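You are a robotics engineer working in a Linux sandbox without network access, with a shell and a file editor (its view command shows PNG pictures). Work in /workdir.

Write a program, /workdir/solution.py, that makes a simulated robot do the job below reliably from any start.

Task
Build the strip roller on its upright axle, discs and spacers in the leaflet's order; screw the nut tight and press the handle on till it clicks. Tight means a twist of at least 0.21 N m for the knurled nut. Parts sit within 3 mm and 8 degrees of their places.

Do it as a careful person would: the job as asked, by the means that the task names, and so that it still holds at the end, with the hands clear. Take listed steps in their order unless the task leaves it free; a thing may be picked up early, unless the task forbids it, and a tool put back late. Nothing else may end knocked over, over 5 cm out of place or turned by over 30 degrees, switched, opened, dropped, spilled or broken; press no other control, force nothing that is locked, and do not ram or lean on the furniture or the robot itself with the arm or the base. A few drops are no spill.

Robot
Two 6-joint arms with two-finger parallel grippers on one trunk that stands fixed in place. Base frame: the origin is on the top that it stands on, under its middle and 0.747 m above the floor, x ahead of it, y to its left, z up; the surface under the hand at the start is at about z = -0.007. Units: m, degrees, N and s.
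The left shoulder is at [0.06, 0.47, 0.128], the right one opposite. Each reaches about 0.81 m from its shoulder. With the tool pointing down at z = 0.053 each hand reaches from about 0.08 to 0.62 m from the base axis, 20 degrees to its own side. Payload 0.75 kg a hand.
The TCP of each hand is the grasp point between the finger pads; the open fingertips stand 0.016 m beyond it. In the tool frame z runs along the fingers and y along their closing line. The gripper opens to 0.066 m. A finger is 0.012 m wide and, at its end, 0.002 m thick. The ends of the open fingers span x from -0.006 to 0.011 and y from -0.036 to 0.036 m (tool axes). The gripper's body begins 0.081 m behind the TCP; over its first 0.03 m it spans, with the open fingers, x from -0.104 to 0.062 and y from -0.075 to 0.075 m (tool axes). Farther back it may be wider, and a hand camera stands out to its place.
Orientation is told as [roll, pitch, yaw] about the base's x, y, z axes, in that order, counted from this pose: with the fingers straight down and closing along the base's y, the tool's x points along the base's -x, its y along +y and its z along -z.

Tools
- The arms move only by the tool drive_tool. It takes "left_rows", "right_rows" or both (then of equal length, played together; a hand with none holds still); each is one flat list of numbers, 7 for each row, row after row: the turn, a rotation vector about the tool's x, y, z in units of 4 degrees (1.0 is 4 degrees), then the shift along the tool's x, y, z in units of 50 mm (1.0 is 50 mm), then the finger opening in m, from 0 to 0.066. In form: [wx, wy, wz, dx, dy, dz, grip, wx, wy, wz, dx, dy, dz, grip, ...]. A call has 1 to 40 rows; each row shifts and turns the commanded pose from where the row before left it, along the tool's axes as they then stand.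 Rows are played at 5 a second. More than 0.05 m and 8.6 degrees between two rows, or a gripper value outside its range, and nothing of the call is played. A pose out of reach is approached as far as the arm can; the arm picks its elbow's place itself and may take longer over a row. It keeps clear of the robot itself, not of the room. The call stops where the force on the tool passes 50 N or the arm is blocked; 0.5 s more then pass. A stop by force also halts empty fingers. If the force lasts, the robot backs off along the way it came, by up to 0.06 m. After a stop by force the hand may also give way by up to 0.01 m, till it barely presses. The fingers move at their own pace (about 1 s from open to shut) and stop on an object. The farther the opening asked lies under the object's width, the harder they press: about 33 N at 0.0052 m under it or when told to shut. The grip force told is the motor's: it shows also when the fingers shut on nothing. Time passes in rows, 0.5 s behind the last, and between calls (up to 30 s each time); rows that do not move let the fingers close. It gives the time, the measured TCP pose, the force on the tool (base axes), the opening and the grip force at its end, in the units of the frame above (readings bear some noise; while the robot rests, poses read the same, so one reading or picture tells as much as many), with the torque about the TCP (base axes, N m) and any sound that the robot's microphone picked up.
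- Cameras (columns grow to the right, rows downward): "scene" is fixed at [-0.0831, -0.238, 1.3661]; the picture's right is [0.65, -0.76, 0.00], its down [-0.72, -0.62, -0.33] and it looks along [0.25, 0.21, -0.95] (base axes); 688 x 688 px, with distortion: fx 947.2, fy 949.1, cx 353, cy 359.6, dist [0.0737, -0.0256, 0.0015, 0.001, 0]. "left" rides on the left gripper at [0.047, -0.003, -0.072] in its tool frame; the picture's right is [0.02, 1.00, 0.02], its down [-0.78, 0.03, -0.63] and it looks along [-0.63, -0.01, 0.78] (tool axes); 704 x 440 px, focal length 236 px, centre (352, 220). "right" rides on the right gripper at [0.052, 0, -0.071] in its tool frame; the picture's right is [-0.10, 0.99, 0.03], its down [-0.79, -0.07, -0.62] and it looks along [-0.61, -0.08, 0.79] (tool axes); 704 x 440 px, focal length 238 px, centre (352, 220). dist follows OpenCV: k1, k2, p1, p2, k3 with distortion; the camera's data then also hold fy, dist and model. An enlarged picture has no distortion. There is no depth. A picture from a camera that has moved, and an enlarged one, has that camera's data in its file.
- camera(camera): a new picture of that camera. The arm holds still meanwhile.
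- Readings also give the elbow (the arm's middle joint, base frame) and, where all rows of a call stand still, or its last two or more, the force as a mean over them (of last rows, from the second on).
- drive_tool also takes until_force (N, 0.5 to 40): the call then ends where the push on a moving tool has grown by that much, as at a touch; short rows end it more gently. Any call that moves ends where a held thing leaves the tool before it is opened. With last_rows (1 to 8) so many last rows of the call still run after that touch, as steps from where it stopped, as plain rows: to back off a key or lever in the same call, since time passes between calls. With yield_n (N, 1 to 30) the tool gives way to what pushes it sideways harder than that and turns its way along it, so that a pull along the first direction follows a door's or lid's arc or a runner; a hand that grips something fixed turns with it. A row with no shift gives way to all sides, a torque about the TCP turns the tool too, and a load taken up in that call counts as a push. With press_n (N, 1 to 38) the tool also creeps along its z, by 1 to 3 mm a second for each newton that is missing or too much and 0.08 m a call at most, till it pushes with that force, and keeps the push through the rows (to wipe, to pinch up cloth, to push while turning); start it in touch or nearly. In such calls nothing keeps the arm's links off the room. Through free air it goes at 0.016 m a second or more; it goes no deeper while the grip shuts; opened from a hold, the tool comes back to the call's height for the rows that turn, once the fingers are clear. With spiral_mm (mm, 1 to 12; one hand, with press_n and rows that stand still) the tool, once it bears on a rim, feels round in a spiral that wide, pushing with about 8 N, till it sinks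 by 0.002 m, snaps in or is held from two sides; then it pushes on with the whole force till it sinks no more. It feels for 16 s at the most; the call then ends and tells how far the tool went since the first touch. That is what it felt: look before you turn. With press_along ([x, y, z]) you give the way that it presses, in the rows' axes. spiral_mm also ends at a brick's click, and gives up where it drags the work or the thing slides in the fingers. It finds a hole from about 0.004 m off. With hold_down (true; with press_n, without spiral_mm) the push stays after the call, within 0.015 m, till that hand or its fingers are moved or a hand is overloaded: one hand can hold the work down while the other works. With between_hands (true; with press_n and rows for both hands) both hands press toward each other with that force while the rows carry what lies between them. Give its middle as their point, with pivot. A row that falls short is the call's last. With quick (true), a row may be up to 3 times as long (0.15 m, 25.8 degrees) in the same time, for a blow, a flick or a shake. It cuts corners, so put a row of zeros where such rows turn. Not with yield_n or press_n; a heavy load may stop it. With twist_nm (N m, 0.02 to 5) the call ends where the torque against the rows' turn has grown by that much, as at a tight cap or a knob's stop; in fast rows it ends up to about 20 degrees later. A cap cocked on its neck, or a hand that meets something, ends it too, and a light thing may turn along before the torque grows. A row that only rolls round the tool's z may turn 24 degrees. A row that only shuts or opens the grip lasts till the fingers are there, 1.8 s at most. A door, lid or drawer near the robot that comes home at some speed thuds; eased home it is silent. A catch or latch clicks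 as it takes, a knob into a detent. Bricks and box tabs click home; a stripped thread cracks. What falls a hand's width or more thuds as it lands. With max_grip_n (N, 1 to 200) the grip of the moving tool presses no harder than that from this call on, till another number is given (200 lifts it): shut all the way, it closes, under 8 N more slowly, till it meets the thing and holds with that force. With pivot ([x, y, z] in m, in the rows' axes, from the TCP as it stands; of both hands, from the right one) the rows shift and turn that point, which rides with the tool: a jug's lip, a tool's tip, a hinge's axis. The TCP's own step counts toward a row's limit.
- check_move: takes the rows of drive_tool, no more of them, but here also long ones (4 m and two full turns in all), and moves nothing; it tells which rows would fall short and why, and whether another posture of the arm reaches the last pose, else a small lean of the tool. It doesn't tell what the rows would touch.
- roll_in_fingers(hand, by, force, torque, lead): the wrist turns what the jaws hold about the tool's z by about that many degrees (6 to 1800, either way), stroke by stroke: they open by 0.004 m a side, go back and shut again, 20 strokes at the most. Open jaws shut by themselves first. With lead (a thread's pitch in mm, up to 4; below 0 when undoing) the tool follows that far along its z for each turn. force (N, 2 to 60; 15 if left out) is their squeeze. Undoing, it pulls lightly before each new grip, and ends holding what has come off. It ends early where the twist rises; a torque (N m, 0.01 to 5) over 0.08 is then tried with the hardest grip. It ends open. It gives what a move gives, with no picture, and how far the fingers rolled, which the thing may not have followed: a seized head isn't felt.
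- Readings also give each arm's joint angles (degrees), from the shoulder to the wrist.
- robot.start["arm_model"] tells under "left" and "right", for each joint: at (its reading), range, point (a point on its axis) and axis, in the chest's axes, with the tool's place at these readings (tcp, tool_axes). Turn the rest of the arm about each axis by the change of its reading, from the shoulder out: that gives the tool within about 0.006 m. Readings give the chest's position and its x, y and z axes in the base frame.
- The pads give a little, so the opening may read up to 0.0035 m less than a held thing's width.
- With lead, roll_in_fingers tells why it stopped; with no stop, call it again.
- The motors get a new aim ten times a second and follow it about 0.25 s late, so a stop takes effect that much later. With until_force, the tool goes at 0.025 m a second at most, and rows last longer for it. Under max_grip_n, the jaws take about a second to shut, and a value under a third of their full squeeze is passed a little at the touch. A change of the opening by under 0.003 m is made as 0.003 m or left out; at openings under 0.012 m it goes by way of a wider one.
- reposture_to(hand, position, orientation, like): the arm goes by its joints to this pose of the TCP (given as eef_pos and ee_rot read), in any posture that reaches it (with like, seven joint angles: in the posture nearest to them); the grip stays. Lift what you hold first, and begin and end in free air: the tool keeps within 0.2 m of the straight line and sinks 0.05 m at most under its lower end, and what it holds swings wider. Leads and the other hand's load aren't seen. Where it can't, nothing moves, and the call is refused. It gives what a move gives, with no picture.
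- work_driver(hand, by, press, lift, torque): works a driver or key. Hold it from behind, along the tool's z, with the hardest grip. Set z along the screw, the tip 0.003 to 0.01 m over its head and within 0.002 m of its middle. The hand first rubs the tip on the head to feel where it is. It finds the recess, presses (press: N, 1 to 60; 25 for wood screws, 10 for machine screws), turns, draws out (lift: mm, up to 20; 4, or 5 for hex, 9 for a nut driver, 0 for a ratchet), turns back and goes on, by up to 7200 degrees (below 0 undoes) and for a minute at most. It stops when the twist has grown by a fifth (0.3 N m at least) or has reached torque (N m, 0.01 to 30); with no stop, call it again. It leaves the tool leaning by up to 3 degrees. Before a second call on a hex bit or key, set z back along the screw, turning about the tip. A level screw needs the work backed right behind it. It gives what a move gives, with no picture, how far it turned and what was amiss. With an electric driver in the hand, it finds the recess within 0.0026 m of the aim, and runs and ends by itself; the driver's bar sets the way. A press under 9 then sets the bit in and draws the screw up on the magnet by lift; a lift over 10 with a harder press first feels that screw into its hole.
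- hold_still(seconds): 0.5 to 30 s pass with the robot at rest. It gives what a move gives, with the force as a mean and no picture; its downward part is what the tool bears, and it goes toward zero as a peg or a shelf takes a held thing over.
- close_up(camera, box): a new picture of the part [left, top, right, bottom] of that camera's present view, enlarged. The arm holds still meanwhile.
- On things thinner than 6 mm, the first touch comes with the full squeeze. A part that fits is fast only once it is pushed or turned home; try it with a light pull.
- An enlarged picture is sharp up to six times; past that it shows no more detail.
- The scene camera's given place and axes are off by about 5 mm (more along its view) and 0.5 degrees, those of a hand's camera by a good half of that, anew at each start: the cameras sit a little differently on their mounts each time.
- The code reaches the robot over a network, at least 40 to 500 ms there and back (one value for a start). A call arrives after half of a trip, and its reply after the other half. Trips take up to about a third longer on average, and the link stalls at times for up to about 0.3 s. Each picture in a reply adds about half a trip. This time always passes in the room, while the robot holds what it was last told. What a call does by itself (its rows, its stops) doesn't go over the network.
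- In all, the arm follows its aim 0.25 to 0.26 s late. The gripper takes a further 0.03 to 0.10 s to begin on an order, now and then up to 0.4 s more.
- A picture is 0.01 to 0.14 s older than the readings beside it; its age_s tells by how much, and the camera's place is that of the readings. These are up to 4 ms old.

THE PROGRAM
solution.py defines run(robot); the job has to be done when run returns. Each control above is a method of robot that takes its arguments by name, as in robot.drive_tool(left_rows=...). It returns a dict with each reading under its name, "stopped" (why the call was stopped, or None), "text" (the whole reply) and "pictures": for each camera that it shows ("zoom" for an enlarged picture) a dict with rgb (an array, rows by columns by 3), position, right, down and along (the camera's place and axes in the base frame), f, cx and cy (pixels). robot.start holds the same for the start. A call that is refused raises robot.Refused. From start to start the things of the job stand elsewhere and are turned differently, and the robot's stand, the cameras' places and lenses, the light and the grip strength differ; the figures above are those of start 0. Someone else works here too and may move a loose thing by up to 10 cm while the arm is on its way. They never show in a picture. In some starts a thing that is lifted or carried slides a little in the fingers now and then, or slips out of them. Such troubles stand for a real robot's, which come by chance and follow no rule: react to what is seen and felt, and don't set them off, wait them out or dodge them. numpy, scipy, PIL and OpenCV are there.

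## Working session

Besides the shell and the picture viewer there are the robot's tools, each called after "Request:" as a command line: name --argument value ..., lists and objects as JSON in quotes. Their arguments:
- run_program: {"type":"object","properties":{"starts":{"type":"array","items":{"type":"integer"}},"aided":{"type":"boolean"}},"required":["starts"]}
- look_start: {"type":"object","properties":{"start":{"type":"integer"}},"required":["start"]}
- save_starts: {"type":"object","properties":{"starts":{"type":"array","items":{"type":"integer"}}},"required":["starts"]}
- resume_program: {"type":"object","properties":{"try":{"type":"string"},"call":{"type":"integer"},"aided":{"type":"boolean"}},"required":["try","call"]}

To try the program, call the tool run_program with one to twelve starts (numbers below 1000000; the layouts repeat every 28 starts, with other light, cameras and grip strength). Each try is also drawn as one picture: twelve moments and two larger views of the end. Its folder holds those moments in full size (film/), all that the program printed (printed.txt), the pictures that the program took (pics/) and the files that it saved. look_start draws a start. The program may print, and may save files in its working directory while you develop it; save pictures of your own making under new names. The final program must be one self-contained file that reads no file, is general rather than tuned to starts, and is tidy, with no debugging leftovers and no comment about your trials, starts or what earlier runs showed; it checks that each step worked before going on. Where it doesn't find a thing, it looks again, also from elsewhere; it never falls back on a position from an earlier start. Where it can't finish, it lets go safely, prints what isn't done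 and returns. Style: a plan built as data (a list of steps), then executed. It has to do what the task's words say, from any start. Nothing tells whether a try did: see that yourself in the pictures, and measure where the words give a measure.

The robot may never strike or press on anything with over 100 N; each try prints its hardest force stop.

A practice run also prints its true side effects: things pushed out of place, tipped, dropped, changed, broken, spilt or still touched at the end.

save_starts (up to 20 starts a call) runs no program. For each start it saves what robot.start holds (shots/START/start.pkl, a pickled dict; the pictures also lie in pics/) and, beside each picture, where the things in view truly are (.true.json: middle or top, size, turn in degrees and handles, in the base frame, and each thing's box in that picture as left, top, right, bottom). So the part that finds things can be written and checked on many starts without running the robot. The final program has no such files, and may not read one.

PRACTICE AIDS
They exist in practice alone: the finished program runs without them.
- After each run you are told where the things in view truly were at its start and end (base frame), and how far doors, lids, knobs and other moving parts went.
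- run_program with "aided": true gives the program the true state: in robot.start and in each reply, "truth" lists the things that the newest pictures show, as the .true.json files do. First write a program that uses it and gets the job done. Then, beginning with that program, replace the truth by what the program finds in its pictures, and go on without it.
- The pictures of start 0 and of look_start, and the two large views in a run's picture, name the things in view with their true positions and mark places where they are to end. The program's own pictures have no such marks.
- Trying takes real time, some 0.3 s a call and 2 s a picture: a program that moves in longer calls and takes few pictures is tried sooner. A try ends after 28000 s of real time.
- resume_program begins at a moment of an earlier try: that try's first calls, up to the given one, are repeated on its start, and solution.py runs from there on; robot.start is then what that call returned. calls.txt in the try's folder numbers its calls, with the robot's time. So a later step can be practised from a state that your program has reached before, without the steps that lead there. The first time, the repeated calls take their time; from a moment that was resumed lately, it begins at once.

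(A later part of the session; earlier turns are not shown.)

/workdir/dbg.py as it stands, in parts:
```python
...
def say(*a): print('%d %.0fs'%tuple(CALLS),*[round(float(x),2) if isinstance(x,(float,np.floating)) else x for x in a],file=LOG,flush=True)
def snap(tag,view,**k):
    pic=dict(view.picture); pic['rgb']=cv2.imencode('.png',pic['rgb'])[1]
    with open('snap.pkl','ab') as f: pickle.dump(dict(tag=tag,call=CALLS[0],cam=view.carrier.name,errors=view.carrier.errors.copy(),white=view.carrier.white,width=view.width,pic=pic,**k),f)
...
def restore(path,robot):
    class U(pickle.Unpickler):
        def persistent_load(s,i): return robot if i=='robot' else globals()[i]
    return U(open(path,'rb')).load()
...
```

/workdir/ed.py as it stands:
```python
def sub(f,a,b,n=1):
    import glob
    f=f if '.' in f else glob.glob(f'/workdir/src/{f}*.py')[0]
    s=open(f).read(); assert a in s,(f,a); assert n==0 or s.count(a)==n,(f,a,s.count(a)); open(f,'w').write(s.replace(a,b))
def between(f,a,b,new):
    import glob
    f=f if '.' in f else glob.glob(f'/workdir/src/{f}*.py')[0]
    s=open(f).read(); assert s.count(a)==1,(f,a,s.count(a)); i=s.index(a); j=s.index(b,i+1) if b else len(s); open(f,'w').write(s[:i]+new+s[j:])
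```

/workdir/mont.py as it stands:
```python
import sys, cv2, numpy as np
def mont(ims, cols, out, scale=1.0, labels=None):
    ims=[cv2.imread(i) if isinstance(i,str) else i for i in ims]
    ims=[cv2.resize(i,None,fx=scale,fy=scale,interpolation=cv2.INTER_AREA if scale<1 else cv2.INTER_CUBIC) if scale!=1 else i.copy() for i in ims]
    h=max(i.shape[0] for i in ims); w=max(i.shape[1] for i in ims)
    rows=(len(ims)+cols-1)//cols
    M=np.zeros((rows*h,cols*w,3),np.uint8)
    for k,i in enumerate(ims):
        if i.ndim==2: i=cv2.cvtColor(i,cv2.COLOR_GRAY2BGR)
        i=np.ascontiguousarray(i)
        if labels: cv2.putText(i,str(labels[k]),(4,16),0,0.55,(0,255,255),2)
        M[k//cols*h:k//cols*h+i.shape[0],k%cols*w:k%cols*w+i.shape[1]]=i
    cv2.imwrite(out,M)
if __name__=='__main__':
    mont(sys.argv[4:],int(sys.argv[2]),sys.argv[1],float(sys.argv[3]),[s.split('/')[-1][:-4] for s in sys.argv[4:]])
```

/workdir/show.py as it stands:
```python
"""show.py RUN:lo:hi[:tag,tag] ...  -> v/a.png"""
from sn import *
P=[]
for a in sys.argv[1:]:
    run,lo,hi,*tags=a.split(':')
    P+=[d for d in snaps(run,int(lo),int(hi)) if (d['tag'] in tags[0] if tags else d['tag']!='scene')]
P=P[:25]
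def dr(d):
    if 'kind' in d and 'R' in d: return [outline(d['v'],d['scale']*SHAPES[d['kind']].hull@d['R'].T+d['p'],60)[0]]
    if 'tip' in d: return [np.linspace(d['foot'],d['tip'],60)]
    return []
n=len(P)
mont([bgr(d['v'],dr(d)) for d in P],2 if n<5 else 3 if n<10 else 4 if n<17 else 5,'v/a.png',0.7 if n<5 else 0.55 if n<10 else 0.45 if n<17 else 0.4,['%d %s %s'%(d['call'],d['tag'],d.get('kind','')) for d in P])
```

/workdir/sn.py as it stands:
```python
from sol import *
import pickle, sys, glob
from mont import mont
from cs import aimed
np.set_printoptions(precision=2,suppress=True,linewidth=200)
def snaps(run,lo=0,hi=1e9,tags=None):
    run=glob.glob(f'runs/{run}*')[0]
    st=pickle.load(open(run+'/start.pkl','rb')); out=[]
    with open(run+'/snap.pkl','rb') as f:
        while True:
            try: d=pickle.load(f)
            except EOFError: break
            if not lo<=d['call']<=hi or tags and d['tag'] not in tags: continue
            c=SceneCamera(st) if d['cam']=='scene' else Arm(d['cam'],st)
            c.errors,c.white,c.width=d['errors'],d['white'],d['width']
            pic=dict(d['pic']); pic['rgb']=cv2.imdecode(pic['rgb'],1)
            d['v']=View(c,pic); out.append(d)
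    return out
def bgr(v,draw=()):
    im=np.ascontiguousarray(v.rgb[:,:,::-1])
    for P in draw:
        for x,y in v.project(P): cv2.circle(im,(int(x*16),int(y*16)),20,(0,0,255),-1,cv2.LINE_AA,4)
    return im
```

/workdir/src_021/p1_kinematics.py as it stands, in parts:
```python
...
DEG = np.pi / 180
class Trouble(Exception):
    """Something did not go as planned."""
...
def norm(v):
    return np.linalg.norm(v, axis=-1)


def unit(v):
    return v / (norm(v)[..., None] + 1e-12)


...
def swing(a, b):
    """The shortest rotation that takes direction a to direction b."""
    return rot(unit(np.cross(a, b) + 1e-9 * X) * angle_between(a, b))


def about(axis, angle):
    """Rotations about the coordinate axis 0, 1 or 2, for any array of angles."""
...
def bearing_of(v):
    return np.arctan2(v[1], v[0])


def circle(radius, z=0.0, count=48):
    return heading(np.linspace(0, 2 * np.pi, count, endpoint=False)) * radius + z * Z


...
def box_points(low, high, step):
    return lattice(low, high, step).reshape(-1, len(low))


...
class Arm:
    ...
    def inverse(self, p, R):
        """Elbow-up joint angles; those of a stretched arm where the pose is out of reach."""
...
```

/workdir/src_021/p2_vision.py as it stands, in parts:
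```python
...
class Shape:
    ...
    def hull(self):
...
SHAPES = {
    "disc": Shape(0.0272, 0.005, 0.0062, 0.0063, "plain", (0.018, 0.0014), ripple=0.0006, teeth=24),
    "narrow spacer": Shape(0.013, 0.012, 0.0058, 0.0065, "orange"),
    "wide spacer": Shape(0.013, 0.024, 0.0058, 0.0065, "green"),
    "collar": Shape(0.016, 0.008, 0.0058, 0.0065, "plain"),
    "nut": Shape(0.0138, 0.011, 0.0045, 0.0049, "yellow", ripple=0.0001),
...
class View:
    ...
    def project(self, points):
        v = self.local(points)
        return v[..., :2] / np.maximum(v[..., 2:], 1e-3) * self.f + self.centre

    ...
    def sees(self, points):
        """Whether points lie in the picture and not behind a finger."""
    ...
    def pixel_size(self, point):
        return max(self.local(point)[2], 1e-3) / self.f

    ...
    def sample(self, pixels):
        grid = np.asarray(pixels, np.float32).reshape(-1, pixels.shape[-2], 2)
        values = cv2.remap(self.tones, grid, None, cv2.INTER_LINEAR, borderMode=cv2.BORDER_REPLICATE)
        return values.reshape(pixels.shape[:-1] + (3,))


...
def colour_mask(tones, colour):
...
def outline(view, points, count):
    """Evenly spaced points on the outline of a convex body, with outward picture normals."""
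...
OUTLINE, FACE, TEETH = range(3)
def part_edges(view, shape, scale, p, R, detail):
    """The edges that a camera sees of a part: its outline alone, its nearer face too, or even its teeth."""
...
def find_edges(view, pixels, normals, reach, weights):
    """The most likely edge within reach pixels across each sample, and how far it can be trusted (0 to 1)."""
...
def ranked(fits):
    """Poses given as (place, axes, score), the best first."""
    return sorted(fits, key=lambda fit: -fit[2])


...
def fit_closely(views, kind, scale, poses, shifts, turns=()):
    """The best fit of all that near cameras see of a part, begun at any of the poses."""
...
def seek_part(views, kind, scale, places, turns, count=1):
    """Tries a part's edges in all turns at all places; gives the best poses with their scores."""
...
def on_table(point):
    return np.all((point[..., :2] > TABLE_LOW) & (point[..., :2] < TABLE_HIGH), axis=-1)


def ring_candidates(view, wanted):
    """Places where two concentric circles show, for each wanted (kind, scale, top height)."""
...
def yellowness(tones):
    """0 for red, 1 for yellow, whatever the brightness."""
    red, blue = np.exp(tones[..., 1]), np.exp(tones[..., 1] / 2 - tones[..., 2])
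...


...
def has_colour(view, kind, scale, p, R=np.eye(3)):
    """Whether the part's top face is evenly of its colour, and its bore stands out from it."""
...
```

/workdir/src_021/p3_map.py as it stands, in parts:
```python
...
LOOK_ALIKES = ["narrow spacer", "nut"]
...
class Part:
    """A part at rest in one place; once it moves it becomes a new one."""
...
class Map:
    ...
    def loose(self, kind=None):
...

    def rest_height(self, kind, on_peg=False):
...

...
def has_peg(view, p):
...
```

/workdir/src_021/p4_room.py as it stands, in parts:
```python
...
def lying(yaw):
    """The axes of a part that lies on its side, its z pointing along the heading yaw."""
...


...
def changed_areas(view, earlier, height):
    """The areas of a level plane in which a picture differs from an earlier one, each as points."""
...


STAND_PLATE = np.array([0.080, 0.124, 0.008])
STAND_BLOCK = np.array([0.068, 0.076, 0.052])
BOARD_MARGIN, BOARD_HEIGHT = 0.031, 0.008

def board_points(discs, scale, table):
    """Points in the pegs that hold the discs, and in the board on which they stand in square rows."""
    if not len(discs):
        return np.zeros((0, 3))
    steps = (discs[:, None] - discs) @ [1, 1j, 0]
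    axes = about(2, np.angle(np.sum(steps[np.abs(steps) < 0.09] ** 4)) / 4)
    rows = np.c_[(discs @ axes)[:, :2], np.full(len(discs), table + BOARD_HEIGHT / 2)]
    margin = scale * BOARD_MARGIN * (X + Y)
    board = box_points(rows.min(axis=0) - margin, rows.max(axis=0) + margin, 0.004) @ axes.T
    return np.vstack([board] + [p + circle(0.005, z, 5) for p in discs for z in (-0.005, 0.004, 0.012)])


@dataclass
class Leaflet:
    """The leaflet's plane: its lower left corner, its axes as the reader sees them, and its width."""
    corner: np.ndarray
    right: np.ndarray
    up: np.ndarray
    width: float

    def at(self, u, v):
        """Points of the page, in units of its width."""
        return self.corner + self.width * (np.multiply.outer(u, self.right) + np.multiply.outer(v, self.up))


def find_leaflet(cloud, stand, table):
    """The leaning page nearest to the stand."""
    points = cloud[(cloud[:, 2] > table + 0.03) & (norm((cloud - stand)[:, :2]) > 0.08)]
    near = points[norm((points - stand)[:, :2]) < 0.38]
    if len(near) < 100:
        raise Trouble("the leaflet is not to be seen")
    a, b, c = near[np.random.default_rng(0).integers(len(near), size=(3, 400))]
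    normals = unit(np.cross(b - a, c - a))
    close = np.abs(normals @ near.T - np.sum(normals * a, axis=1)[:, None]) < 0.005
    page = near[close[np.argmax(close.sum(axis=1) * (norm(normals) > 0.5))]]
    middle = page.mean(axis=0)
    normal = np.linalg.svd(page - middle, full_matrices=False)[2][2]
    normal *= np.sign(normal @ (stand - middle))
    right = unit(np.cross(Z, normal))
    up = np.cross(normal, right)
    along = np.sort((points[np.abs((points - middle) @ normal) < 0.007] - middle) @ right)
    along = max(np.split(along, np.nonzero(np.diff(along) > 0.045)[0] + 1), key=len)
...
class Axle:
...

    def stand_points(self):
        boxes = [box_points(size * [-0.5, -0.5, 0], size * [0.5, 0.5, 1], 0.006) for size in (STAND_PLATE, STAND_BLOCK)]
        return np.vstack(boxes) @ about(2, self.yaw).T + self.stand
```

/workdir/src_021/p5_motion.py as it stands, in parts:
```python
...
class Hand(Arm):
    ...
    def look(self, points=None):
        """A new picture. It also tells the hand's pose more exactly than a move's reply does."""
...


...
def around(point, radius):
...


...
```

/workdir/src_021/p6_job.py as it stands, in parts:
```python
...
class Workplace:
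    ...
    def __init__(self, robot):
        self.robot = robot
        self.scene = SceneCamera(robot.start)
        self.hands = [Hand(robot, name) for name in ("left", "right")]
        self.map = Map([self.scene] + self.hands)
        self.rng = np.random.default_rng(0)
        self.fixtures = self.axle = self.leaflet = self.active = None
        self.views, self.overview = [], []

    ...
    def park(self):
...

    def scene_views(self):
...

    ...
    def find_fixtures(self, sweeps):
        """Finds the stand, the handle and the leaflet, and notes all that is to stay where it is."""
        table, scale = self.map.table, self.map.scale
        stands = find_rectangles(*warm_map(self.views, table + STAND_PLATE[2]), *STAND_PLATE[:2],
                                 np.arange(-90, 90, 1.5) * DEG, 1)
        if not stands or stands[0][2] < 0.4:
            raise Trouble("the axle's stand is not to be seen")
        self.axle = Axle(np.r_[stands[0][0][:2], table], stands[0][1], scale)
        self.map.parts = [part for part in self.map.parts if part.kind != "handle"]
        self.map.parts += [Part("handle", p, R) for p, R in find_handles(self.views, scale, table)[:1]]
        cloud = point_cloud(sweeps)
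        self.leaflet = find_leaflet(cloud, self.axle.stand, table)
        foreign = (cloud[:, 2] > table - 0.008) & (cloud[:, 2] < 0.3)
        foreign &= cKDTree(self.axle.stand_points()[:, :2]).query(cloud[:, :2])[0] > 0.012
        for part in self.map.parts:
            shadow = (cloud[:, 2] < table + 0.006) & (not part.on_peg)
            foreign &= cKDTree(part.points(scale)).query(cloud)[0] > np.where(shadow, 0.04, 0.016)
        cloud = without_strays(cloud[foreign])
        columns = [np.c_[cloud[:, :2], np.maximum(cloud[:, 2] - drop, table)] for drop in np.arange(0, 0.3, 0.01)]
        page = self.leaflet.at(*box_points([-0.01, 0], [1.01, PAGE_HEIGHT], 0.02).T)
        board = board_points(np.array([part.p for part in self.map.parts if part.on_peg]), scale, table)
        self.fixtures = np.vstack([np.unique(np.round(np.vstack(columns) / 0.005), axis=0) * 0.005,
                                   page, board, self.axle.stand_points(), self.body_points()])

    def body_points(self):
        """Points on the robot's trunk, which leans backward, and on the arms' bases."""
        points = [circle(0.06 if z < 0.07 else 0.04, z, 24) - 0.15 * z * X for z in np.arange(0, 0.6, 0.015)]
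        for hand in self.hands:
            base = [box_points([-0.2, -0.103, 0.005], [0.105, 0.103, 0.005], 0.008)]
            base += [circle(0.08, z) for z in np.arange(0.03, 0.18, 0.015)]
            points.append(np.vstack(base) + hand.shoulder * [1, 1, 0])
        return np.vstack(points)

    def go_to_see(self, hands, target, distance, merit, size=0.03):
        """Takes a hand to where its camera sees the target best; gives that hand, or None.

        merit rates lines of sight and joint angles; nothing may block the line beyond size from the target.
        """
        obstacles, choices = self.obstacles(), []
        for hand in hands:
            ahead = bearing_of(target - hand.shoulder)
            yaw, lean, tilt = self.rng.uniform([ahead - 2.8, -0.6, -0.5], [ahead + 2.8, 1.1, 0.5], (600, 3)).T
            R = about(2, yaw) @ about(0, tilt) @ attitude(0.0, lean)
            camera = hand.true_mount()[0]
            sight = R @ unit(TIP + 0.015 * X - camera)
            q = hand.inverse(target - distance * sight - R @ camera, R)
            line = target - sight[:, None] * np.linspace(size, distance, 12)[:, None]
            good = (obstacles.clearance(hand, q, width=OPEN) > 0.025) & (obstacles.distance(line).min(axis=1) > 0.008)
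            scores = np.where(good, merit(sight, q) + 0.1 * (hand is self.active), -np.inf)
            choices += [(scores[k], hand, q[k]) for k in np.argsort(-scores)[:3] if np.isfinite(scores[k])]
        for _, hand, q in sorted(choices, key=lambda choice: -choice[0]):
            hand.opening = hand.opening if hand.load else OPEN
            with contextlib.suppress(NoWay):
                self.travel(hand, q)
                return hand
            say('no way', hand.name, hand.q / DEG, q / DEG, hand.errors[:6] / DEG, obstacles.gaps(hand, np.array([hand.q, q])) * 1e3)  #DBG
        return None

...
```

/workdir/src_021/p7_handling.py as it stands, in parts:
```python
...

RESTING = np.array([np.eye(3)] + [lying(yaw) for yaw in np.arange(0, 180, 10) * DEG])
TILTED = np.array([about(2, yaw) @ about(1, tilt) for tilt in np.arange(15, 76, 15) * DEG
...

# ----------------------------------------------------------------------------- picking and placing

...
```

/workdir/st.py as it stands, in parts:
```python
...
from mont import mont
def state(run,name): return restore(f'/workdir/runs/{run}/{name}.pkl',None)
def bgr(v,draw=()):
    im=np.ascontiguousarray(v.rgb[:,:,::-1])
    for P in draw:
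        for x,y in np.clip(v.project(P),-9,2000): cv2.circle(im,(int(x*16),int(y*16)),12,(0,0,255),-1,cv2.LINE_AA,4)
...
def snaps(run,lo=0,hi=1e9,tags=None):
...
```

```bash
cd /workdir && export OMP_NUM_THREADS=1 OPENBLAS_NUM_THREADS=1 && sed -n 31,112p src/p3_map.py | grep -n "hues" ; cat > t56.py <<'E'
from st import *
def body(view,kind,scale,p,R):
    pts=outline(view,scale*SHAPES[kind].hull@R.T+p,48)[0]
    return view.sample(view.project(0.8*pts+0.2*p))
for run in ['019_start%d'%i for i in range(56,68)]+['020_start68','020_start69']+['021_start%d'%i for i in range(70,82)]:
    H={}
    for d in snaps(run,tags=['place']):
        if d['kind'] in('nut','narrow spacer','handle'):
            t=body(d['v'],d['kind'],d['scale'],d['p'],d['R'])
            if colour_mask(t,'orange').mean()>0.5: H.setdefault(d['kind'],[]).append(np.median(yellowness(t)))
    w=state(run,'s0'); S={}
    for part in w.map.loose():
        if part.kind in H:
            near=sorted([v for v in w.views if v.width and v.sees(part.p)],key=lambda v:v.pixel_size(part.p))[:5]
            S.setdefault(part.kind,[]).append(np.median([yellowness(body(v,part.kind,w.map.scale,part.p,part.R)) for v in near]))
    P=w.axle.stand+circle(0.028,0.052,16); near=sorted([v for v in w.views if v.width and v.sees(P).all()],key=lambda v:v.pixel_size(P[0]))[:5]
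    print(run[-2:],' | '.join('%s %2d..%2d (%2d)'%(k[:3],min(H[k])*100,max(H[k])*100,np.median(S.get(k,[9]))*100) for k in sorted(H)),'| stand %d'%(100*np.median([yellowness(v.sample(v.project(P))) for v in near])))
E
python3 t56.py
```

```text
36:        part.hues.append(np.median(yellowness(face_tones(view, part.kind, self.scale, p))))
56 han 53..55 (39) | nar 55..58 (48) | nut 90..91 (93) | stand 67
57 han 30..34 (47) | nar 40..44 (48) | nut 66..66 (68) | stand 67
58 han 34..36 (22) | nar 43..46 (39) | nut 82..82 (69) | stand 32
59 han 25..29 (22) | nar 26..34 (23) | nut 70..71 (69) | stand 78
60 nar 44..50 (49) | stand 35
61 nar 42..53 (41) | stand 37
62 han 24..27 (900) | nar 22..27 (23) | nut 54..54 (67) | stand 36
63 han 42..43 (29) | nar 51..54 (42) | nut 77..80 (64) | stand 39
64 nar 26..32 (33) | stand 31
65 han 12..18 (14) | nar 42..48 (39) | nut 64..65 (68) | stand 62
66 han 10..17 (16) | nar 32..47 (35) | nut 72..72 (72) | stand 43
67 han 35..35 (23) | nar 20..30 (26) | nut 76..82 (68) | stand 31
68 han 29..30 (23) | nar 32..36 (28) | nut 71..72 (69) | stand 50
69 han 34..36 (40) | nar 33..39 (36) | nut 72..73 (73) | stand 21
70 nar 47..50 (44) | nut 69..69 (67) | stand 51
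71 han 38..39 (26) | nar 53..56 (48) | nut 73..75 (74) | stand 69
72 han 17..19 (22) | nar 42..47 (44) | nut 65..65 (69) | stand 41
73 han 74..77 (13) | nar 35..40 (34) | nut 73..73 (67) | stand 67
74 han 29..32 (34) | nar 37..43 (43) | nut 55..58 (66) | stand 62
75 han 44..46 (39) | nar 44..50 (44) | nut 69..69 (67) | stand 63
76 han 33..36 (26) | nar 52..58 (46) | nut 84..84 (66) | stand 36
77 han 24..31 (15) | nar 24..36 (28) | nut 71..72 (73) | stand 30
78 han 36..36 (35) | nar 41..48 (41) | nut 64..65 (68) | stand 60
79 han 12..21 (24) | nar 21..39 (33) | nut 55..56 (57) | stand 46
80 han 30..31 (17) | nar 46..48 (41) | nut 68..69 (67) | stand 49
81 han 60..60 (49) | nar 43..46 (38) | nut 81..81 (73) | stand 57
```

```bash
cd /workdir && export OMP_NUM_THREADS=1 OPENBLAS_NUM_THREADS=1 && cat ed.py | tail -5 && python3 - <<'E'
from ed import *
s=open('src/p7_handling.py').read()
a=s.index('RESTING = np.array'); b=s.index('# ----------------------------------------------------------------------------- picking and placing')
new='''UPRIGHT = np.eye(3)[None]
LYING = np.array([lying(yaw) for yaw in np.arange(0, 180, 10) * DEG])
TILTED = np.array([about(2, yaw) @ about(1, tilt) for tilt in np.arange(15, 76, 15) * DEG
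                   for yaw in np.linspace(0, 2 * np.pi, int(24 * np.sin(tilt)), endpoint=False)])
ANY_WAY = np.vstack([UPRIGHT, LYING, TILTED])
LEDGES = (0.0, 0.01, 0.022, STAND_BLOCK[2])  # the heights of what a part may have come to rest on


class Searching(Workplace):
    """Finds parts that have been moved or have fallen."""

    def half_height(self, kind):
        return self.map.scale * SHAPES[kind].height / 2

    def vacant(self, kind, places):
        """Whether places are on the table, and apart from the axle, the known parts and, but for a disc, the pegs."""
        taken = [part.p for part in self.map.parts if part.there or part.on_peg and kind != "disc"]
        return on_table(places) & (cKDTree(np.array([self.axle.foot] + taken)[:, :2]).query(places[..., :2])[0] > 0.019)

    def ground(self, points, margin=0.0):
        """The height of what is beneath points: the table, the board or the stand."""
        return self.map.table + np.max([block.height_at(points, margin) for block in self.blocks], axis=0)

    def lift_of(self, kind, p, R, margin):
        """How far a part in this pose would be above the ground."""
        points = Part(kind, p, R).points(self.map.scale)
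        return np.min(points[:, 2] - self.ground(points, margin))

    def stray_rings(self, view, kind):
        """Poses in which a picture shows an upright ring that is not on the map, with their scores."""
        scale, top = self.map.scale, self.map.rest_height(kind) + self.half_height(kind)
        rings = ring_candidates(view, [(kind, scale, top + ledge) for ledge in LEDGES if not SHAPES[kind].square])
        return ranked((p, np.eye(3), score) for _, _, p, score in rings
                      if self.vacant(kind, p) and has_colour(view, kind, scale, p))

    def search(self, kind, last_seen=None):
        """Looks for a part where the fixed camera hints at one, around where it was last seen, and then all over."""
        self.park()
        height, rings, changes = self.map.rest_height(kind), [], []
        for view, earlier in zip(self.scene_views(), self.overview):
            snap('scene', view)  #DBG
            rings += self.stray_rings(view, kind)
            for area in changed_areas(view, earlier, self.map.table + 0.01):
                changes += [pose for pose in self.seek_resting(view, kind, area) if pose[2] > 0.4]
        last_seen = np.r_[(self.axle.stand if last_seen is None else last_seen)[:2], self.map.table + 0.01]
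        say('search', kind, last_seen * 1e3, *[[(p[:2] * 1e3, round(float(score), 2)) for p, _, score in ranked(h)[:3]] for h in (rings, changes)])  #DBG
        rings, changes = ([p for p, _, _ in ranked((p, R, score - max(norm(p - last_seen), 0.1)) for p, R, score in hints)]
                          for hints in (rings, changes))
        grid = box_points([0.1, -0.4, last_seen[2]], [0.55, 0.5, last_seen[2]], 0.115)
        spots = [*rings[:4], *changes[:1], last_seen, *(last_seen + circle(0.08, 0.0, 5)), *rings[4:12], *changes[1:6],
                 *sorted(grid, key=lambda p: norm(p - last_seen))]
        for k, spot in enumerate(spots):
            if all(norm(spot - other) > 0.03 for other in spots[:k]) and self.inspect(kind, spot):
                return
        raise Trouble(f"a {kind} is nowhere to be seen")

    def seek_resting(self, view, kind, places):
        """The poses in which a picture best shows a part that stands, and one that lies, at any of the places."""
        places = places[self.vacant(kind, places)]
        for turns, height in ((UPRIGHT, self.half_height(kind)), (LYING, self.map.scale * SHAPES[kind].radius)):
            yield from seek_part([view], kind, self.map.scale, np.c_[places[:, :2], self.ground(places) + height], turns)

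    def fit_stray(self, views, kind, poses):
        """The best possible fit begun at any of the poses. A part is taken to lie level unless it clearly does not."""
        p, R, support = fit_closely(views, kind, self.map.scale, poses, np.eye(3) * 0.01, np.eye(3) * 0.2)
        level = np.eye(3) if abs(R[2, 2]) > 0.7 else lying(bearing_of(R[:, 2]))
        resting = fit_closely(views, kind, self.map.scale, [(p, level)] * bool(poses), np.eye(3) * 0.01, [0.2 * Z])
        p, R, support = resting if resting[2] > support - 0.08 else (p, R, support)
        return p, R, support * (self.lift_of(kind, p, R, -0.005) > -0.012 / len(views))

    def spot_strays(self, view, kind, spot, reach):
        """Yields the poses near a spot in which one picture may show a part, the level ones first."""
        scale, poses, given = self.map.scale, [], []
        for middle in spot + box_points([-reach, -reach, 0], [reach, reach, 0], 0.06):
            poses += self.seek_resting(view, kind, middle + box_points([-0.03, -0.03, 0], [0.03, 0.03, 0], 0.003))
        fits = [fit_closely([view], kind, scale, [pose], np.diag([0.01, 0.01, 0.001]), [0.2 * Z])
                for pose in self.stray_rings(view, kind)[:3] + ranked(poses)[:6]]
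        for p, R, support in ranked(fits)[:4]:
            if support > 0.6 and self.lift_of(kind, p, R, -0.005) > -0.005 and all(norm(p - old) > 0.02 for old in given):
                given.append(p)
                yield p, R, support
        level = np.r_[spot[:2], self.map.table + 0.008] + box_points([-0.06, -0.06, 0], [0.06, 0.06, 0], 0.003)
        places = np.vstack([level[self.vacant(kind, level)] + ledge * Z for ledge in LEDGES])
        p, R, support = self.fit_stray([view], kind, seek_part([view], kind, scale, places, ANY_WAY, 6))
        if support > 0.6:
            yield p, R, support

    def inspect(self, kind, spot):
        """Looks closely for a part near a spot, and tells whether one was found."""
        hand = self.go_to_see(self.hands, spot, 0.22, lambda sight, _: -sight[:, 2], 0.07)
        if not hand:
            return False
        view = hand.look(around(spot, 0.085))
        snap('seek', view, kind=kind, spot=spot); say('  seek', spot * 1e3)  #DBG
        return any(self.confirm(hand, kind, view, *pose[:2]) for pose in self.spot_strays(view, kind, spot, 0.09))

    def confirm(self, hand, kind, first, p, R):
        """Looks from another side at what a picture showed, and puts the part on the map if both agree."""
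        ray = unit(p - first.c)
        if not self.go_to_see([hand], p, 0.16, lambda sight, _: 0.3 * abs(sight @ R[:, 2]) - abs(sight @ ray - 0.8), 0.04):
            return False
        part = self.locate(kind, [first, hand.look(around(p, 0.07))], p, R)
        self.map.parts += [part] if part else []
        return part is not None

    def locate(self, kind, views, p, R):
        """The part that two pictures show near a pose, or None."""
        along = box_points([-0.0025, -0.0025, -0.035], [0.0025, 0.0025, 0.035], 0.0025) @ swing(Z, p - views[0].c).T
        poses = [(p, R), *itertools.islice(self.spot_strays(views[1], kind, p, 0.03), 1),
                 *seek_part(views, kind, self.map.scale, p + along, ANY_WAY, 5)]
        p, R, support = self.fit_stray(views, kind, poses)
        rival = max([self.fit_stray(views, other, [(p, R)])[2] for other in LOOK_ALIKES
                     if kind in LOOK_ALIKES and other != kind], default=0.0)
        floating = self.lift_of(kind, p, R, 0.005) > 0.006
        for view in views: snap('found', view, kind=kind, p=p, R=R, scale=self.map.scale)  #DBG
        say('  found', p * 1e3, R[:, 2] * 100, support, rival, self.lift_of(kind, p, R, 0.005) * 1e3)  #DBG
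        if support < max(0.8 if floating else 0.68, rival) or not self.vacant(kind, p):
            return None
        on_peg = kind == "disc" and abs(p[2] - self.map.rest_height(kind, True)) < 0.003 and has_peg(views[0], p)
        return Part(kind, p, R, on_peg)


'''
new=new.replace("        height, rings, changes = self.map.rest_height(kind), [], []\n","        rings, changes = [], []\n")
open('src/p7_handling.py','w').write(s[:a]+new+s[b:])

s=open('src/p4_room.py').read()
a=s.index('def board_points'); b=s.index('@dataclass\nclass Leaflet')
open('src/p4_room.py','w').write(s[:a]+'''@dataclass
class Block:
    """A box that stands on the table."""
    foot: np.ndarray
    yaw: float
    size: np.ndarray

    def points(self, low=0.0, high=1.0, step=0.006):
        """Points that fill it between two shares of its height."""
        points = box_points(self.size * [-0.5, -0.5, low], self.size * [0.5, 0.5, high], step)
        return points @ about(2, self.yaw).T + self.foot

    def height_at(self, points, margin):
        offsets = np.abs((points - self.foot) @ about(2, self.yaw))
        return self.size[2] * np.all(offsets[..., :2] < self.size[:2] / 2 + margin, axis=-1)


def board_under(pegs, scale, table):
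    """The board on which the discs' pegs stand in square rows."""
    if not len(pegs):
        raise Trouble("the discs are not to be seen")
    steps = (pegs[:, None] - pegs) @ [1, 1j, 0]
    yaw = np.angle(np.sum(steps[np.abs(steps) < 0.09] ** 4)) / 4
    rows = (pegs @ about(2, yaw))[:, :2]
    foot = about(2, yaw) @ np.r_[(rows.min(axis=0) + rows.max(axis=0)) / 2, table]
    return Block(foot, yaw, np.r_[np.ptp(rows, axis=0) + 2 * scale * BOARD_MARGIN, BOARD_HEIGHT])


'''+s[b:])
s=open('src/p4_room.py').read(); a=s.index('\n    def stand_points'); open('src/p4_room.py','w').write(s[:a])
sub('p6','''        self.map.parts = [part for part in self.map.parts if part.kind != "handle"]
''','''        pegs = np.array([part.p for part in self.map.parts if part.on_peg])
        board = board_under(pegs, scale, table)
        self.blocks = [Block(self.axle.stand, self.axle.yaw, size) for size in (STAND_PLATE, STAND_BLOCK)] + [board]
        stand = np.vstack([block.points() for block in self.blocks[:2]])
        self.map.parts = [part for part in self.map.parts if part.kind != "handle"]
''')
sub('p6','cKDTree(self.axle.stand_points()[:, :2])','cKDTree(stand[:, :2])')
sub('p6','''        board = board_points(np.array([part.p for part in self.map.parts if part.on_peg]), scale, table)
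        self.fixtures = np.vstack([np.unique(np.round(np.vstack(columns) / 0.005), axis=0) * 0.005,
                                   page, board, self.axle.stand_points(), self.body_points()])
''','''        posts = [p + circle(0.005, z, 5) for p in pegs for z in (-0.005, 0.004, 0.012)]
        self.fixtures = np.vstack([np.unique(np.round(np.vstack(columns) / 0.005), axis=0) * 0.005,
                                   page, stand, board.points(0.5, 0.5, 0.004), *posts, self.body_points()])
''')
sub('p6','self.views, self.overview = [], []','self.views, self.overview, self.blocks = [], [], []')
sub('p6','base += [circle(0.08, z) for','base += [circle(0.08 if z < 0.07 else 0.1, z) for')
sub('p6','''            yaw, lean, tilt = self.rng.uniform([ahead - 2.8, -0.6, -0.5], [ahead + 2.8, 1.1, 0.5], (600, 3)).T
''','''            yaw, lean, tilt, far = self.rng.uniform([ahead - 2.8, -0.6, -0.5, 0], [ahead + 2.8, 1.1, 0.5, 1.9], (1200, 4)).T
            far = np.maximum(far, 1)
''')
sub('p6','''            q = hand.inverse(target - distance * sight - R @ camera, R)
            line = target - sight[:, None] * np.linspace(size, distance, 12)[:, None]
''','''            q = hand.inverse(target - distance * far[:, None] * sight - R @ camera, R)
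            line = target - sight[:, None] * np.linspace(size, distance * far, 16).T[..., None]
''')
sub('p6','merit(sight, q) + 0.1 * (hand is self.active), -np.inf)','merit(sight, q) + 0.1 * (hand is self.active) - far, -np.inf)')
sub('p6','''"""Takes a hand to where its camera sees the target best; gives that hand, or None.
''','''"""Takes a hand to where its camera sees the target best, from the distance or farther; gives it, or None.
''')
E
grep -n "stand_points\|RESTING" src/*.py; cat t46.py | head -30; cat t29.py | head -20
```

```text
    s=open(f).read(); assert a in s,(f,a); assert n==0 or s.count(a)==n,(f,a,s.count(a)); open(f,'w').write(s.replace(a,b))
def between(f,a,b,new):
    import glob
    f=f if '.' in f else glob.glob(f'/workdir/src/{f}*.py')[0]
    s=open(f).read(); assert s.count(a)==1,(f,a,s.count(a)); i=s.index(a); j=s.index(b,i+1) if b else len(s); open(f,'w').write(s[:i]+new+s[j:])
"""search offline: t46.py RUN state kind lo hi"""
from st import *
run,s,kind,lo,hi=sys.argv[1:6]; w=state(run,s); x,y=map(float,sys.argv[6:8])
min(w.map.loose(kind),key=lambda p:norm(p.p[:2]*1e3-[x,y])).there=False
ims=[];lab=[]
for d in snaps(run,int(lo),int(hi),['scene','seek']):
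    v=d['v']; t=time.time()
    if d['tag']=='scene':
        r=w.stray_rings(v,kind)
        if r: print(d['call'],'scene',[(p*1e3,round(float(s),2)) for p,_,s in r][:3])
    else:
        spot=d.get('spot',v.on_plane(v.size/2,w.map.rest_height(kind)))
        p,R,s=w.spot_stray(v,kind,spot); print(d['call'],spot*1e3,p*1e3,R[:,2]*100,round(s,2),round(time.time()-t,1))
        ims.append(bgr(v,[part_edges(v,SHAPES[kind],w.map.scale,p,R,FACE)[0]])); lab.append('%d %.2f'%(d['call'],s))
mont(ims[:12],4,'v/a.png',.45,lab)
"""redo the survey's mapping from saved views"""
from st import *
from tr import truth
for run in sys.argv[1:]:
    t0=time.time()
    w=state(run,'s0'); V=w.views[:47]; old=w.map; olde=[h.errors.copy() for h in w.hands]
    st=pickle.load(open(f'runs/{run}/start.pkl','rb'))
    for h in w.hands: a=Arm(h.name,st); h.errors,h.prior,h.spread=a.errors,a.prior,a.spread
    w.scene.errors=np.zeros(6); w.map=M=Map([w.scene]+w.hands)
    for v in V: v.update()
    w.calibrate({w.scene:V[:9],w.hands[0]:V[9:28],w.hands[1]:V[28:47]})
    T=[t for t in truth(int(run.split('start')[1])%28) if t['name'] in('end collar','fluted disc','wide spacer','narrow spacer','knurled nut')]
    bad=[(t['name'],t['centre']) for t in T if not any(norm(p.p-t['centre'])<0.012 and p.kind in t['name'] for p in M.parts)]
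    print(run,len(M.parts),min(map(M.times_seen,M.parts)),round(M.scale,3),round(old.scale,3),round(M.table*1e3,1),round(old.table*1e3,1),bad,np.percentile(norm(M.misses[:,:3]),[50,90,99]),round(time.time()-t0),flush=True)
```

```bash
cd /workdir && export OMP_NUM_THREADS=1 OPENBLAS_NUM_THREADS=1 && python3 - <<'E'
from ed import *
sub('p6','(hand is self.active) - far, -np.inf)','(hand is self.active) - 2 * far, -np.inf)')
sub('st.py',"def state(run,name): return restore(f'/workdir/runs/{run}/{name}.pkl',None)","""def state(run,name):
    w=restore(f'/workdir/runs/{run}/{name}.pkl',None)
    if not hasattr(w,'blocks'): w.blocks=[Block(w.axle.stand,w.axle.yaw,s) for s in (STAND_PLATE,STAND_BLOCK)]+[board_under(np.array([p.p for p in w.map.parts if p.on_peg]),w.map.scale,w.map.table)]
    return w""")
E
cat > t46.py <<'E'
"""search offline: t46.py RUN[:hi] ..."""
from st import *
import re
for a in sys.argv[1:]:
    run,*hi=a.split(':'); last='s0'; hi=int(hi[0]) if hi else 1e9
    for l in open(f'runs/{run}/log.txt'):
        if 'saved' in l and 'exc' not in l: last=l.split()[-1]
        if ' search ' in l: break
    w=state(run,last); call=int(l.split()[0])
    d=[d for d in snaps(run,call-25,call,['place'])][-1]; kind=d['kind']
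    min(w.map.loose(kind),key=lambda p:norm(p.p-d['p'])).there=False
    print(run,kind); pair=[]
    for d in snaps(run,call,min(hi,call+45),['seek','found']):
        v=d['v']; t=time.time()
        if d['kind']!=kind: break
        if d['tag']=='seek':
            C=list(w.spot_strays(v,kind,d['spot'],0.09)); print(' ',d['call'],d['spot'][:2]*1e3,*[f'{p*1e3} {R[:,2]*100} {s:.2f};' for p,R,s in C],round(time.time()-t,1))
        else:
            pair.append(v)
            if len(pair)==2:
                C=sorted(C,key=lambda c:norm(c[0]-d['p']))[:1] or [(d['p'],d['R'])]
                print('     ->',w.locate(kind,pair,*C[0][:2]) is not None,round(time.time()-t,1)); pair=[]
E
python3 t46.py 021_start73 020_start68 020_start69 021_start7{0,1,2,4,5,7} 2>&1 | sed 's/  */ /g; s/\[ /[/g' | cut -c1-170
```

```text
021_start73 handle
 965 [340.4 232.3] [349.6 173.8 45.7] [-99.7 7.6 0. ] 0.64; 2.9
0 0s found [355.4 163.9 6.9] [-96.6 13.7 21.9] 0.0 0.0 -57.96
 -> False 3.6
 969 [198.1 324.4] 2.9
 971 [283.5 388. ] 2.7
 973 [265.5 240.9] 3.0
0 0s found [329. 151.8 57.9] [-3. -97.4 22.4] 0.63 0.0 -4.88
 -> False 3.9
 977 [207.6 396.5] 2.8
 979 [274.9 313.9] 2.8
 981 [339. 128.9] [347.4 166.2 17.7] [99.7 -7.3 0. ] 0.64; [329.9 138.9 59. ] [7.4 99.7 0. ] 0.61; 3.1
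0 0s found [345.6 162.2 5.6] [-99.7 7.4 0. ] 0.0 0.0 -55.29
 -> False 3.5
 985 [491.1 201. ] [433.8 242.9 50.4] [52.7 28.3 80.1] 0.95; 3.2
0 0s found [426.6 253.1 8.6] [67.3 74. 0. ] 1.0 0.0 -0.43
 -> True 1.1
 990 [437.5 162.5] 3.2
0 0s found [359.2 161. -0.8] [-99.7 7.1 -0.3] 0.0 0.0 -60.89
 -> False 3.4
 1008 [341.4 231.4] [427.4 253.2 7.8] [67.1 74.1 0. ] 0.93; [356.8 164.5 16.7] [99.7 -7.1 0. ] 0.60; [349. 169.1 24.4] [-86.6 22.6 44.6] 0.68; 2.9
020_start68 handle
 795 [423.2 320.7] [372.3 257.9 15.4] [99.7 -5.3 4.8] 0.80; 2.9
 797 [283.4 419.2] 2.8
 799 [347.2 333.9] [356.6 259.2 22.1] [99.8 -6.5 0. ] 0.72; 3.0
0 0s found [355.5 256.2 9.6] [99.8 -6.6 0. ] 0.0 0.0 -54.01
 -> False 3.5
 803 [271.2 346. ] 3.1
0 0s found [327.5 283.4 92.9] [-65.3 24.2 71.7] 0.42 0.0 56.58
 -> False 3.5
 807 [132.4 81. ] [147.5 95.2 9.5] [99.2 12.9 0. ] 1.00; [147.5 95.2 9.5] [-99.2 -12.8 0. ] 1.00; 3.3
0 0s found [147.6 95.2 10.8] [-99.2 -12.7 0. ] 0.99 0.0 -0.76
 -> True 1.2
020_start69 wide spacer
 398 [234.3 46.9] [234.2 47. 8.5] [0. 0. 100.] 1.00; [234.2 47. 8.5] [0. 0. 100.] 1.00; 4.4
0 0s found [234.7 47. 8.4] [-3.7 -0.5 99.9] 0.89 0.0 0.06
 -> True 1.6
021_start70 collar
 172 [334.1 -231.7] [334.1 -232.1 -2.5] [0. 0. 100.] 0.85; [334.1 -232.1 -2.5] [0. 0. 100.] 0.85; 4.3
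0 0s found [334.2 -232. -1.4] [0. 0. 100.] 0.82 0.0 -0.46
 -> True 1.6
021_start71 collar
 175 [216.5 -183.9] 3.8
 177 [200.8 -155.2] 3.7
 179 [427.4 -202.9] [428.4 -203.9 -8.2] [0. 0. 100.] 0.90; [428.4 -204. -8.5] [0. 0. 100.] 0.90; 4.5
0 0s found [428.4 -204. -4.8] [0.7 -3.5 99.9] 0.74 0.0 0.45
 -> True 1.6
 183 [363.9 -156.8] [429.9 -205. -5.2] [0. 0. 100.] 0.64; [429.7 -204.9 -4.5] [0. 0. 100.] 0.65; 4.3
0 0s found [428.6 -204.3 -5.3] [0. 0. 100.] 0.64 0.0 0.48
 -> False 1.6
 187 [277.5 196.8] 3.9
 190 [325. -175.] 4.5
 192 [325. -62.5] 4.1
 194 [437.5 -62.5] 4.3
 196 [325. -287.5] [429.9 -202.8 -8.6] [0. 0. 100.] 0.79; 4.6
0 0s found [428.5 -204. -5.8] [0. 0. 100.] 0.63 0.0 -0.1
 -> False 1.7
 200 [437.5 -287.5] [428.6 -204.1 -6.7] [0. 0. 100.] 0.81; 4.8
0 0s found [428.6 -204.4 -6. ] [0. 0. 100.] 0.8 0.0 -0.25
 -> True 1.7
021_start72 wide spacer
 277 [317.7 -65.9] [317.7 -65.9 11.9] [0. 0. 100.] 0.99; [317.7 -65.9 11.9] [0. 0. 100.] 0.99; 4.9
0 0s found [317.6 -65.9 10.4] [0. 0. 100.] 0.91 0.0 -0.2
 -> True 1.8
021_start74 nut
 597 [165.6 -80.7] [166.1 -81.2 4.5] [0. 0. 100.] 0.76; [166.1 -81.2 3.9] [0. 0. 100.] 0.76; 4.9
0 0s found [165.9 -81.3 3.8] [0. 0. 100.] 0.89 0.33 -0.24
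 -> True 2.0
021_start75 collar
 173 [170.7 39.4] [171.2 39.8 -6.8] [0. 0. 100.] 1.00; 4.8
0 0s found [170.8 40.3 -0.5] [0. 0. 100.] 0.77 0.0 -1.18
 -> True 1.6
021_start77 nut
 604 [123.7 -98.8] [137.1 -114.9 -2.6] [0. 0. 100.] 0.85; [137.5 -115.3 -5.4] [-7. 19.2 97.9] 0.94; 4.9
0 0s found [137.1 -114.9 -3.6] [0. 0. 100.] 0.9 0.53 -0.74
 -> True 2.0
```

```bash
cd /workdir && export OMP_NUM_THREADS=1 OPENBLAS_NUM_THREADS=1 && python3 show.py 021_start71:179:210:found
```

```text
(no output)
```

View /workdir/v/a.png

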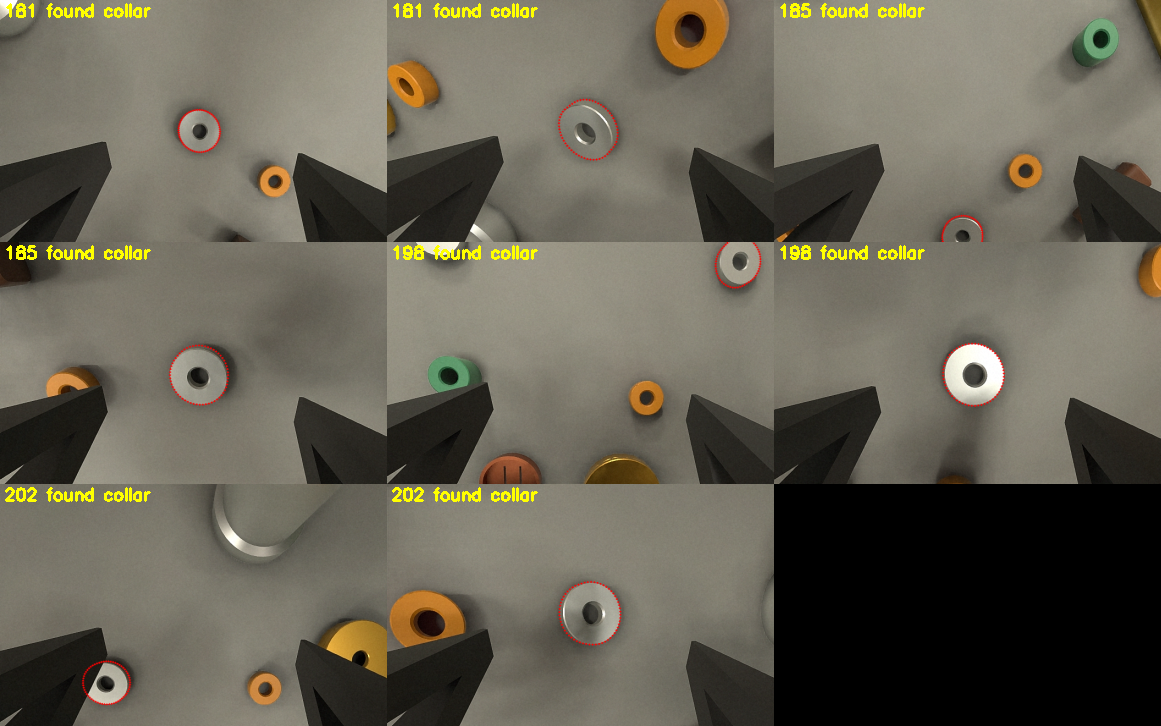

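```bash
cd /workdir && export OMP_NUM_THREADS=1 OPENBLAS_NUM_THREADS=1 && python3 - <<'E'
from ed import *
between('p7','    def fit_stray','    def spot_strays','''    def fit_stray(self, views, kind, poses):
        """The best possible fit begun at any of the poses. A part is taken to lie level unless it clearly does not."""
        def fit(starts, turns):
            p, R, _ = fit_closely(views, kind, self.map.scale, starts, np.eye(3) * 0.01, turns)
            # Each picture is judged by itself, as the cameras' places never quite agree.
            each = [fit_closely([view], kind, self.map.scale, [(p, R)], 0.001 * view.C.T[:2])[2] for view in views]
            return p, R, np.mean(each) * (self.lift_of(kind, p, R, -0.005) > -0.012 / len(views))

        p, R, support = fit(poses, np.eye(3) * 0.2)
        resting = fit([(p, np.eye(3) if abs(R[2, 2]) > 0.7 else lying(bearing_of(R[:, 2])))], [0.2 * Z])
        return resting if resting[2] > support - 0.08 else (p, R, support)

''')
sub('p7','''        p, R, support = self.fit_stray([view], kind, seek_part([view], kind, scale, places, ANY_WAY, 6))
        if support > 0.6:
            yield p, R, support
''','''        if len(places):
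            p, R, support = self.fit_stray([view], kind, seek_part([view], kind, scale, places, ANY_WAY, 6))
            if support > 0.6:
                yield p, R, support
''')
sub('p7','0.8 if floating else 0.68','0.85 if floating else 0.72')
E
python3 t46.py 021_start73 020_start68 020_start69 021_start7{0,1,2,4,5,7} 2>&1 | sed 's/  */ /g; s/\[ /[/g' | grep "found\|start" | cut -c1-170
```

```text
021_start73 handle
0 0s found [359. 159.5 -4.3] [-99.4 11.1 0. ] 0.0 0.0 -65.15
0 0s found [329.9 157.3 61. ] [-4.9 -99.9 0. ] 0.34 0.0 -0.05
0 0s found [345.6 162.2 5.6] [-99.7 7.4 0. ] 0.0 0.0 -55.29
0 0s found [426.6 253.1 8.6] [67.3 74. 0. ] 1.0 0.0 -0.43
0 0s found [359.2 161.1 -1.3] [-99.7 7.7 0. ] 0.0 0.0 -62.21
020_start68 handle
0 0s found [355.6 256.5 10.3] [-99.8 6.5 0. ] 0.0 0.0 -53.18
0 0s found [327.5 283.4 92.9] [-65.3 24.2 71.7] 0.45 0.0 56.58
0 0s found [147.6 95.2 10.8] [-99.2 -12.7 0. ] 1.0 0.0 -0.76
020_start69 wide spacer
0 0s found [234.3 47. 9.1] [0. 0. 100.] 0.87 0.0 1.23
021_start70 collar
0 0s found [334.2 -232. -1.4] [0. 0. 100.] 0.8 0.0 -0.46
021_start71 collar
0 0s found [428.4 -204. -4.8] [0.7 -3.5 99.9] 0.79 0.0 0.45
0 0s found [428.6 -204.3 -5.3] [0. 0. 100.] 0.67 0.0 0.48
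0 0s found [428.5 -204. -5.8] [0. 0. 100.] 0.68 0.0 -0.1
0 0s found [428.6 -204.4 -6. ] [0. 0. 100.] 0.8 0.0 -0.25
021_start72 wide spacer
0 0s found [317.6 -65.9 10.4] [0. 0. 100.] 0.91 0.0 -0.2
021_start74 nut
0 0s found [165.9 -81.3 3.8] [0. 0. 100.] 0.88 0.34 -0.24
021_start75 collar
0 0s found [170.8 40.3 -0.5] [0. 0. 100.] 0.64 0.0 -1.18
021_start77 nut
0 0s found [137.1 -114.9 -3.6] [0. 0. 100.] 0.89 0.52 -0.74
```

```bash
cd /workdir && export OMP_NUM_THREADS=1 OPENBLAS_NUM_THREADS=1 && cat > t57.py <<'E'
from st import *
ims=[];lab=[]
for run,lo,hi in (('021_start75',173,176),('021_start71',181,199)):
  for d in snaps(run,lo,hi,['found']):
    v=d['v'];k=d['kind'];sc=d['scale']
    p,R,s=fit_closely([v],k,sc,[(d['p'],d['R'])],0.001*v.C.T[:2])
    p2,R2,s2=fit_closely([v],k,sc,[(d['p'],d['R'])],0.01*np.eye(3))
    P,N=part_edges(v,SHAPES[k],sc,p,R,FACE); u=v.project(P); size=v.pixel_size(p)
    f,g=find_edges(v,u,N,max(0.0005/size,2),SHAPES[k].weights)
    c=v.project(p); M=np.array([[3,0,200-3*c[0]],[0,3,200-3*c[1]]]); im=cv2.warpAffine(bgr(v),M,(400,400))
    for a,b,t in zip(u,f,g): cv2.circle(im,tuple((a@M[:,:2].T+M[:,2]).astype(int).tolist()),1,(0,200,0) if t>.5 and norm(a-b)<.9 else (0,0,255) if t>.5 else (255,0,0),-1)
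    ims.append(im); print(d['call'],round(s,2),round(s2,2),(p2-p)@v.C*1e3,round(size*1e3,2),sc)
cv2.imwrite('v/a.png',np.vstack([np.hstack(ims[:4]),np.hstack(ims[4:8])]))
E
python3 t57.py
```

```text
176 0.39 1.0 [-0.1 -2.   6.1] 0.43 0.9354324378115327
176 0.89 0.89 [ 0.   0.  -0.1] 0.3 0.9354324378115327
181 0.62 0.91 [-0.4 -0.9  3.8] 0.41 0.9521413584704772
181 0.73 0.82 [-0.2 -0.7  2.6] 0.29 0.9521413584704772
185 0.66 0.66 [ 0. -0. -0.] 0.43 0.9521413584704772
185 0.72 0.82 [-0.3 -0.5  1.8] 0.3 0.9521413584704772
198 0.77 0.79 [ 1.1 -1.6  3. ] 0.39 0.9521413584704772
198 0.6 0.84 [-0.3 -0.8  3.8] 0.28 0.9521413584704772
```

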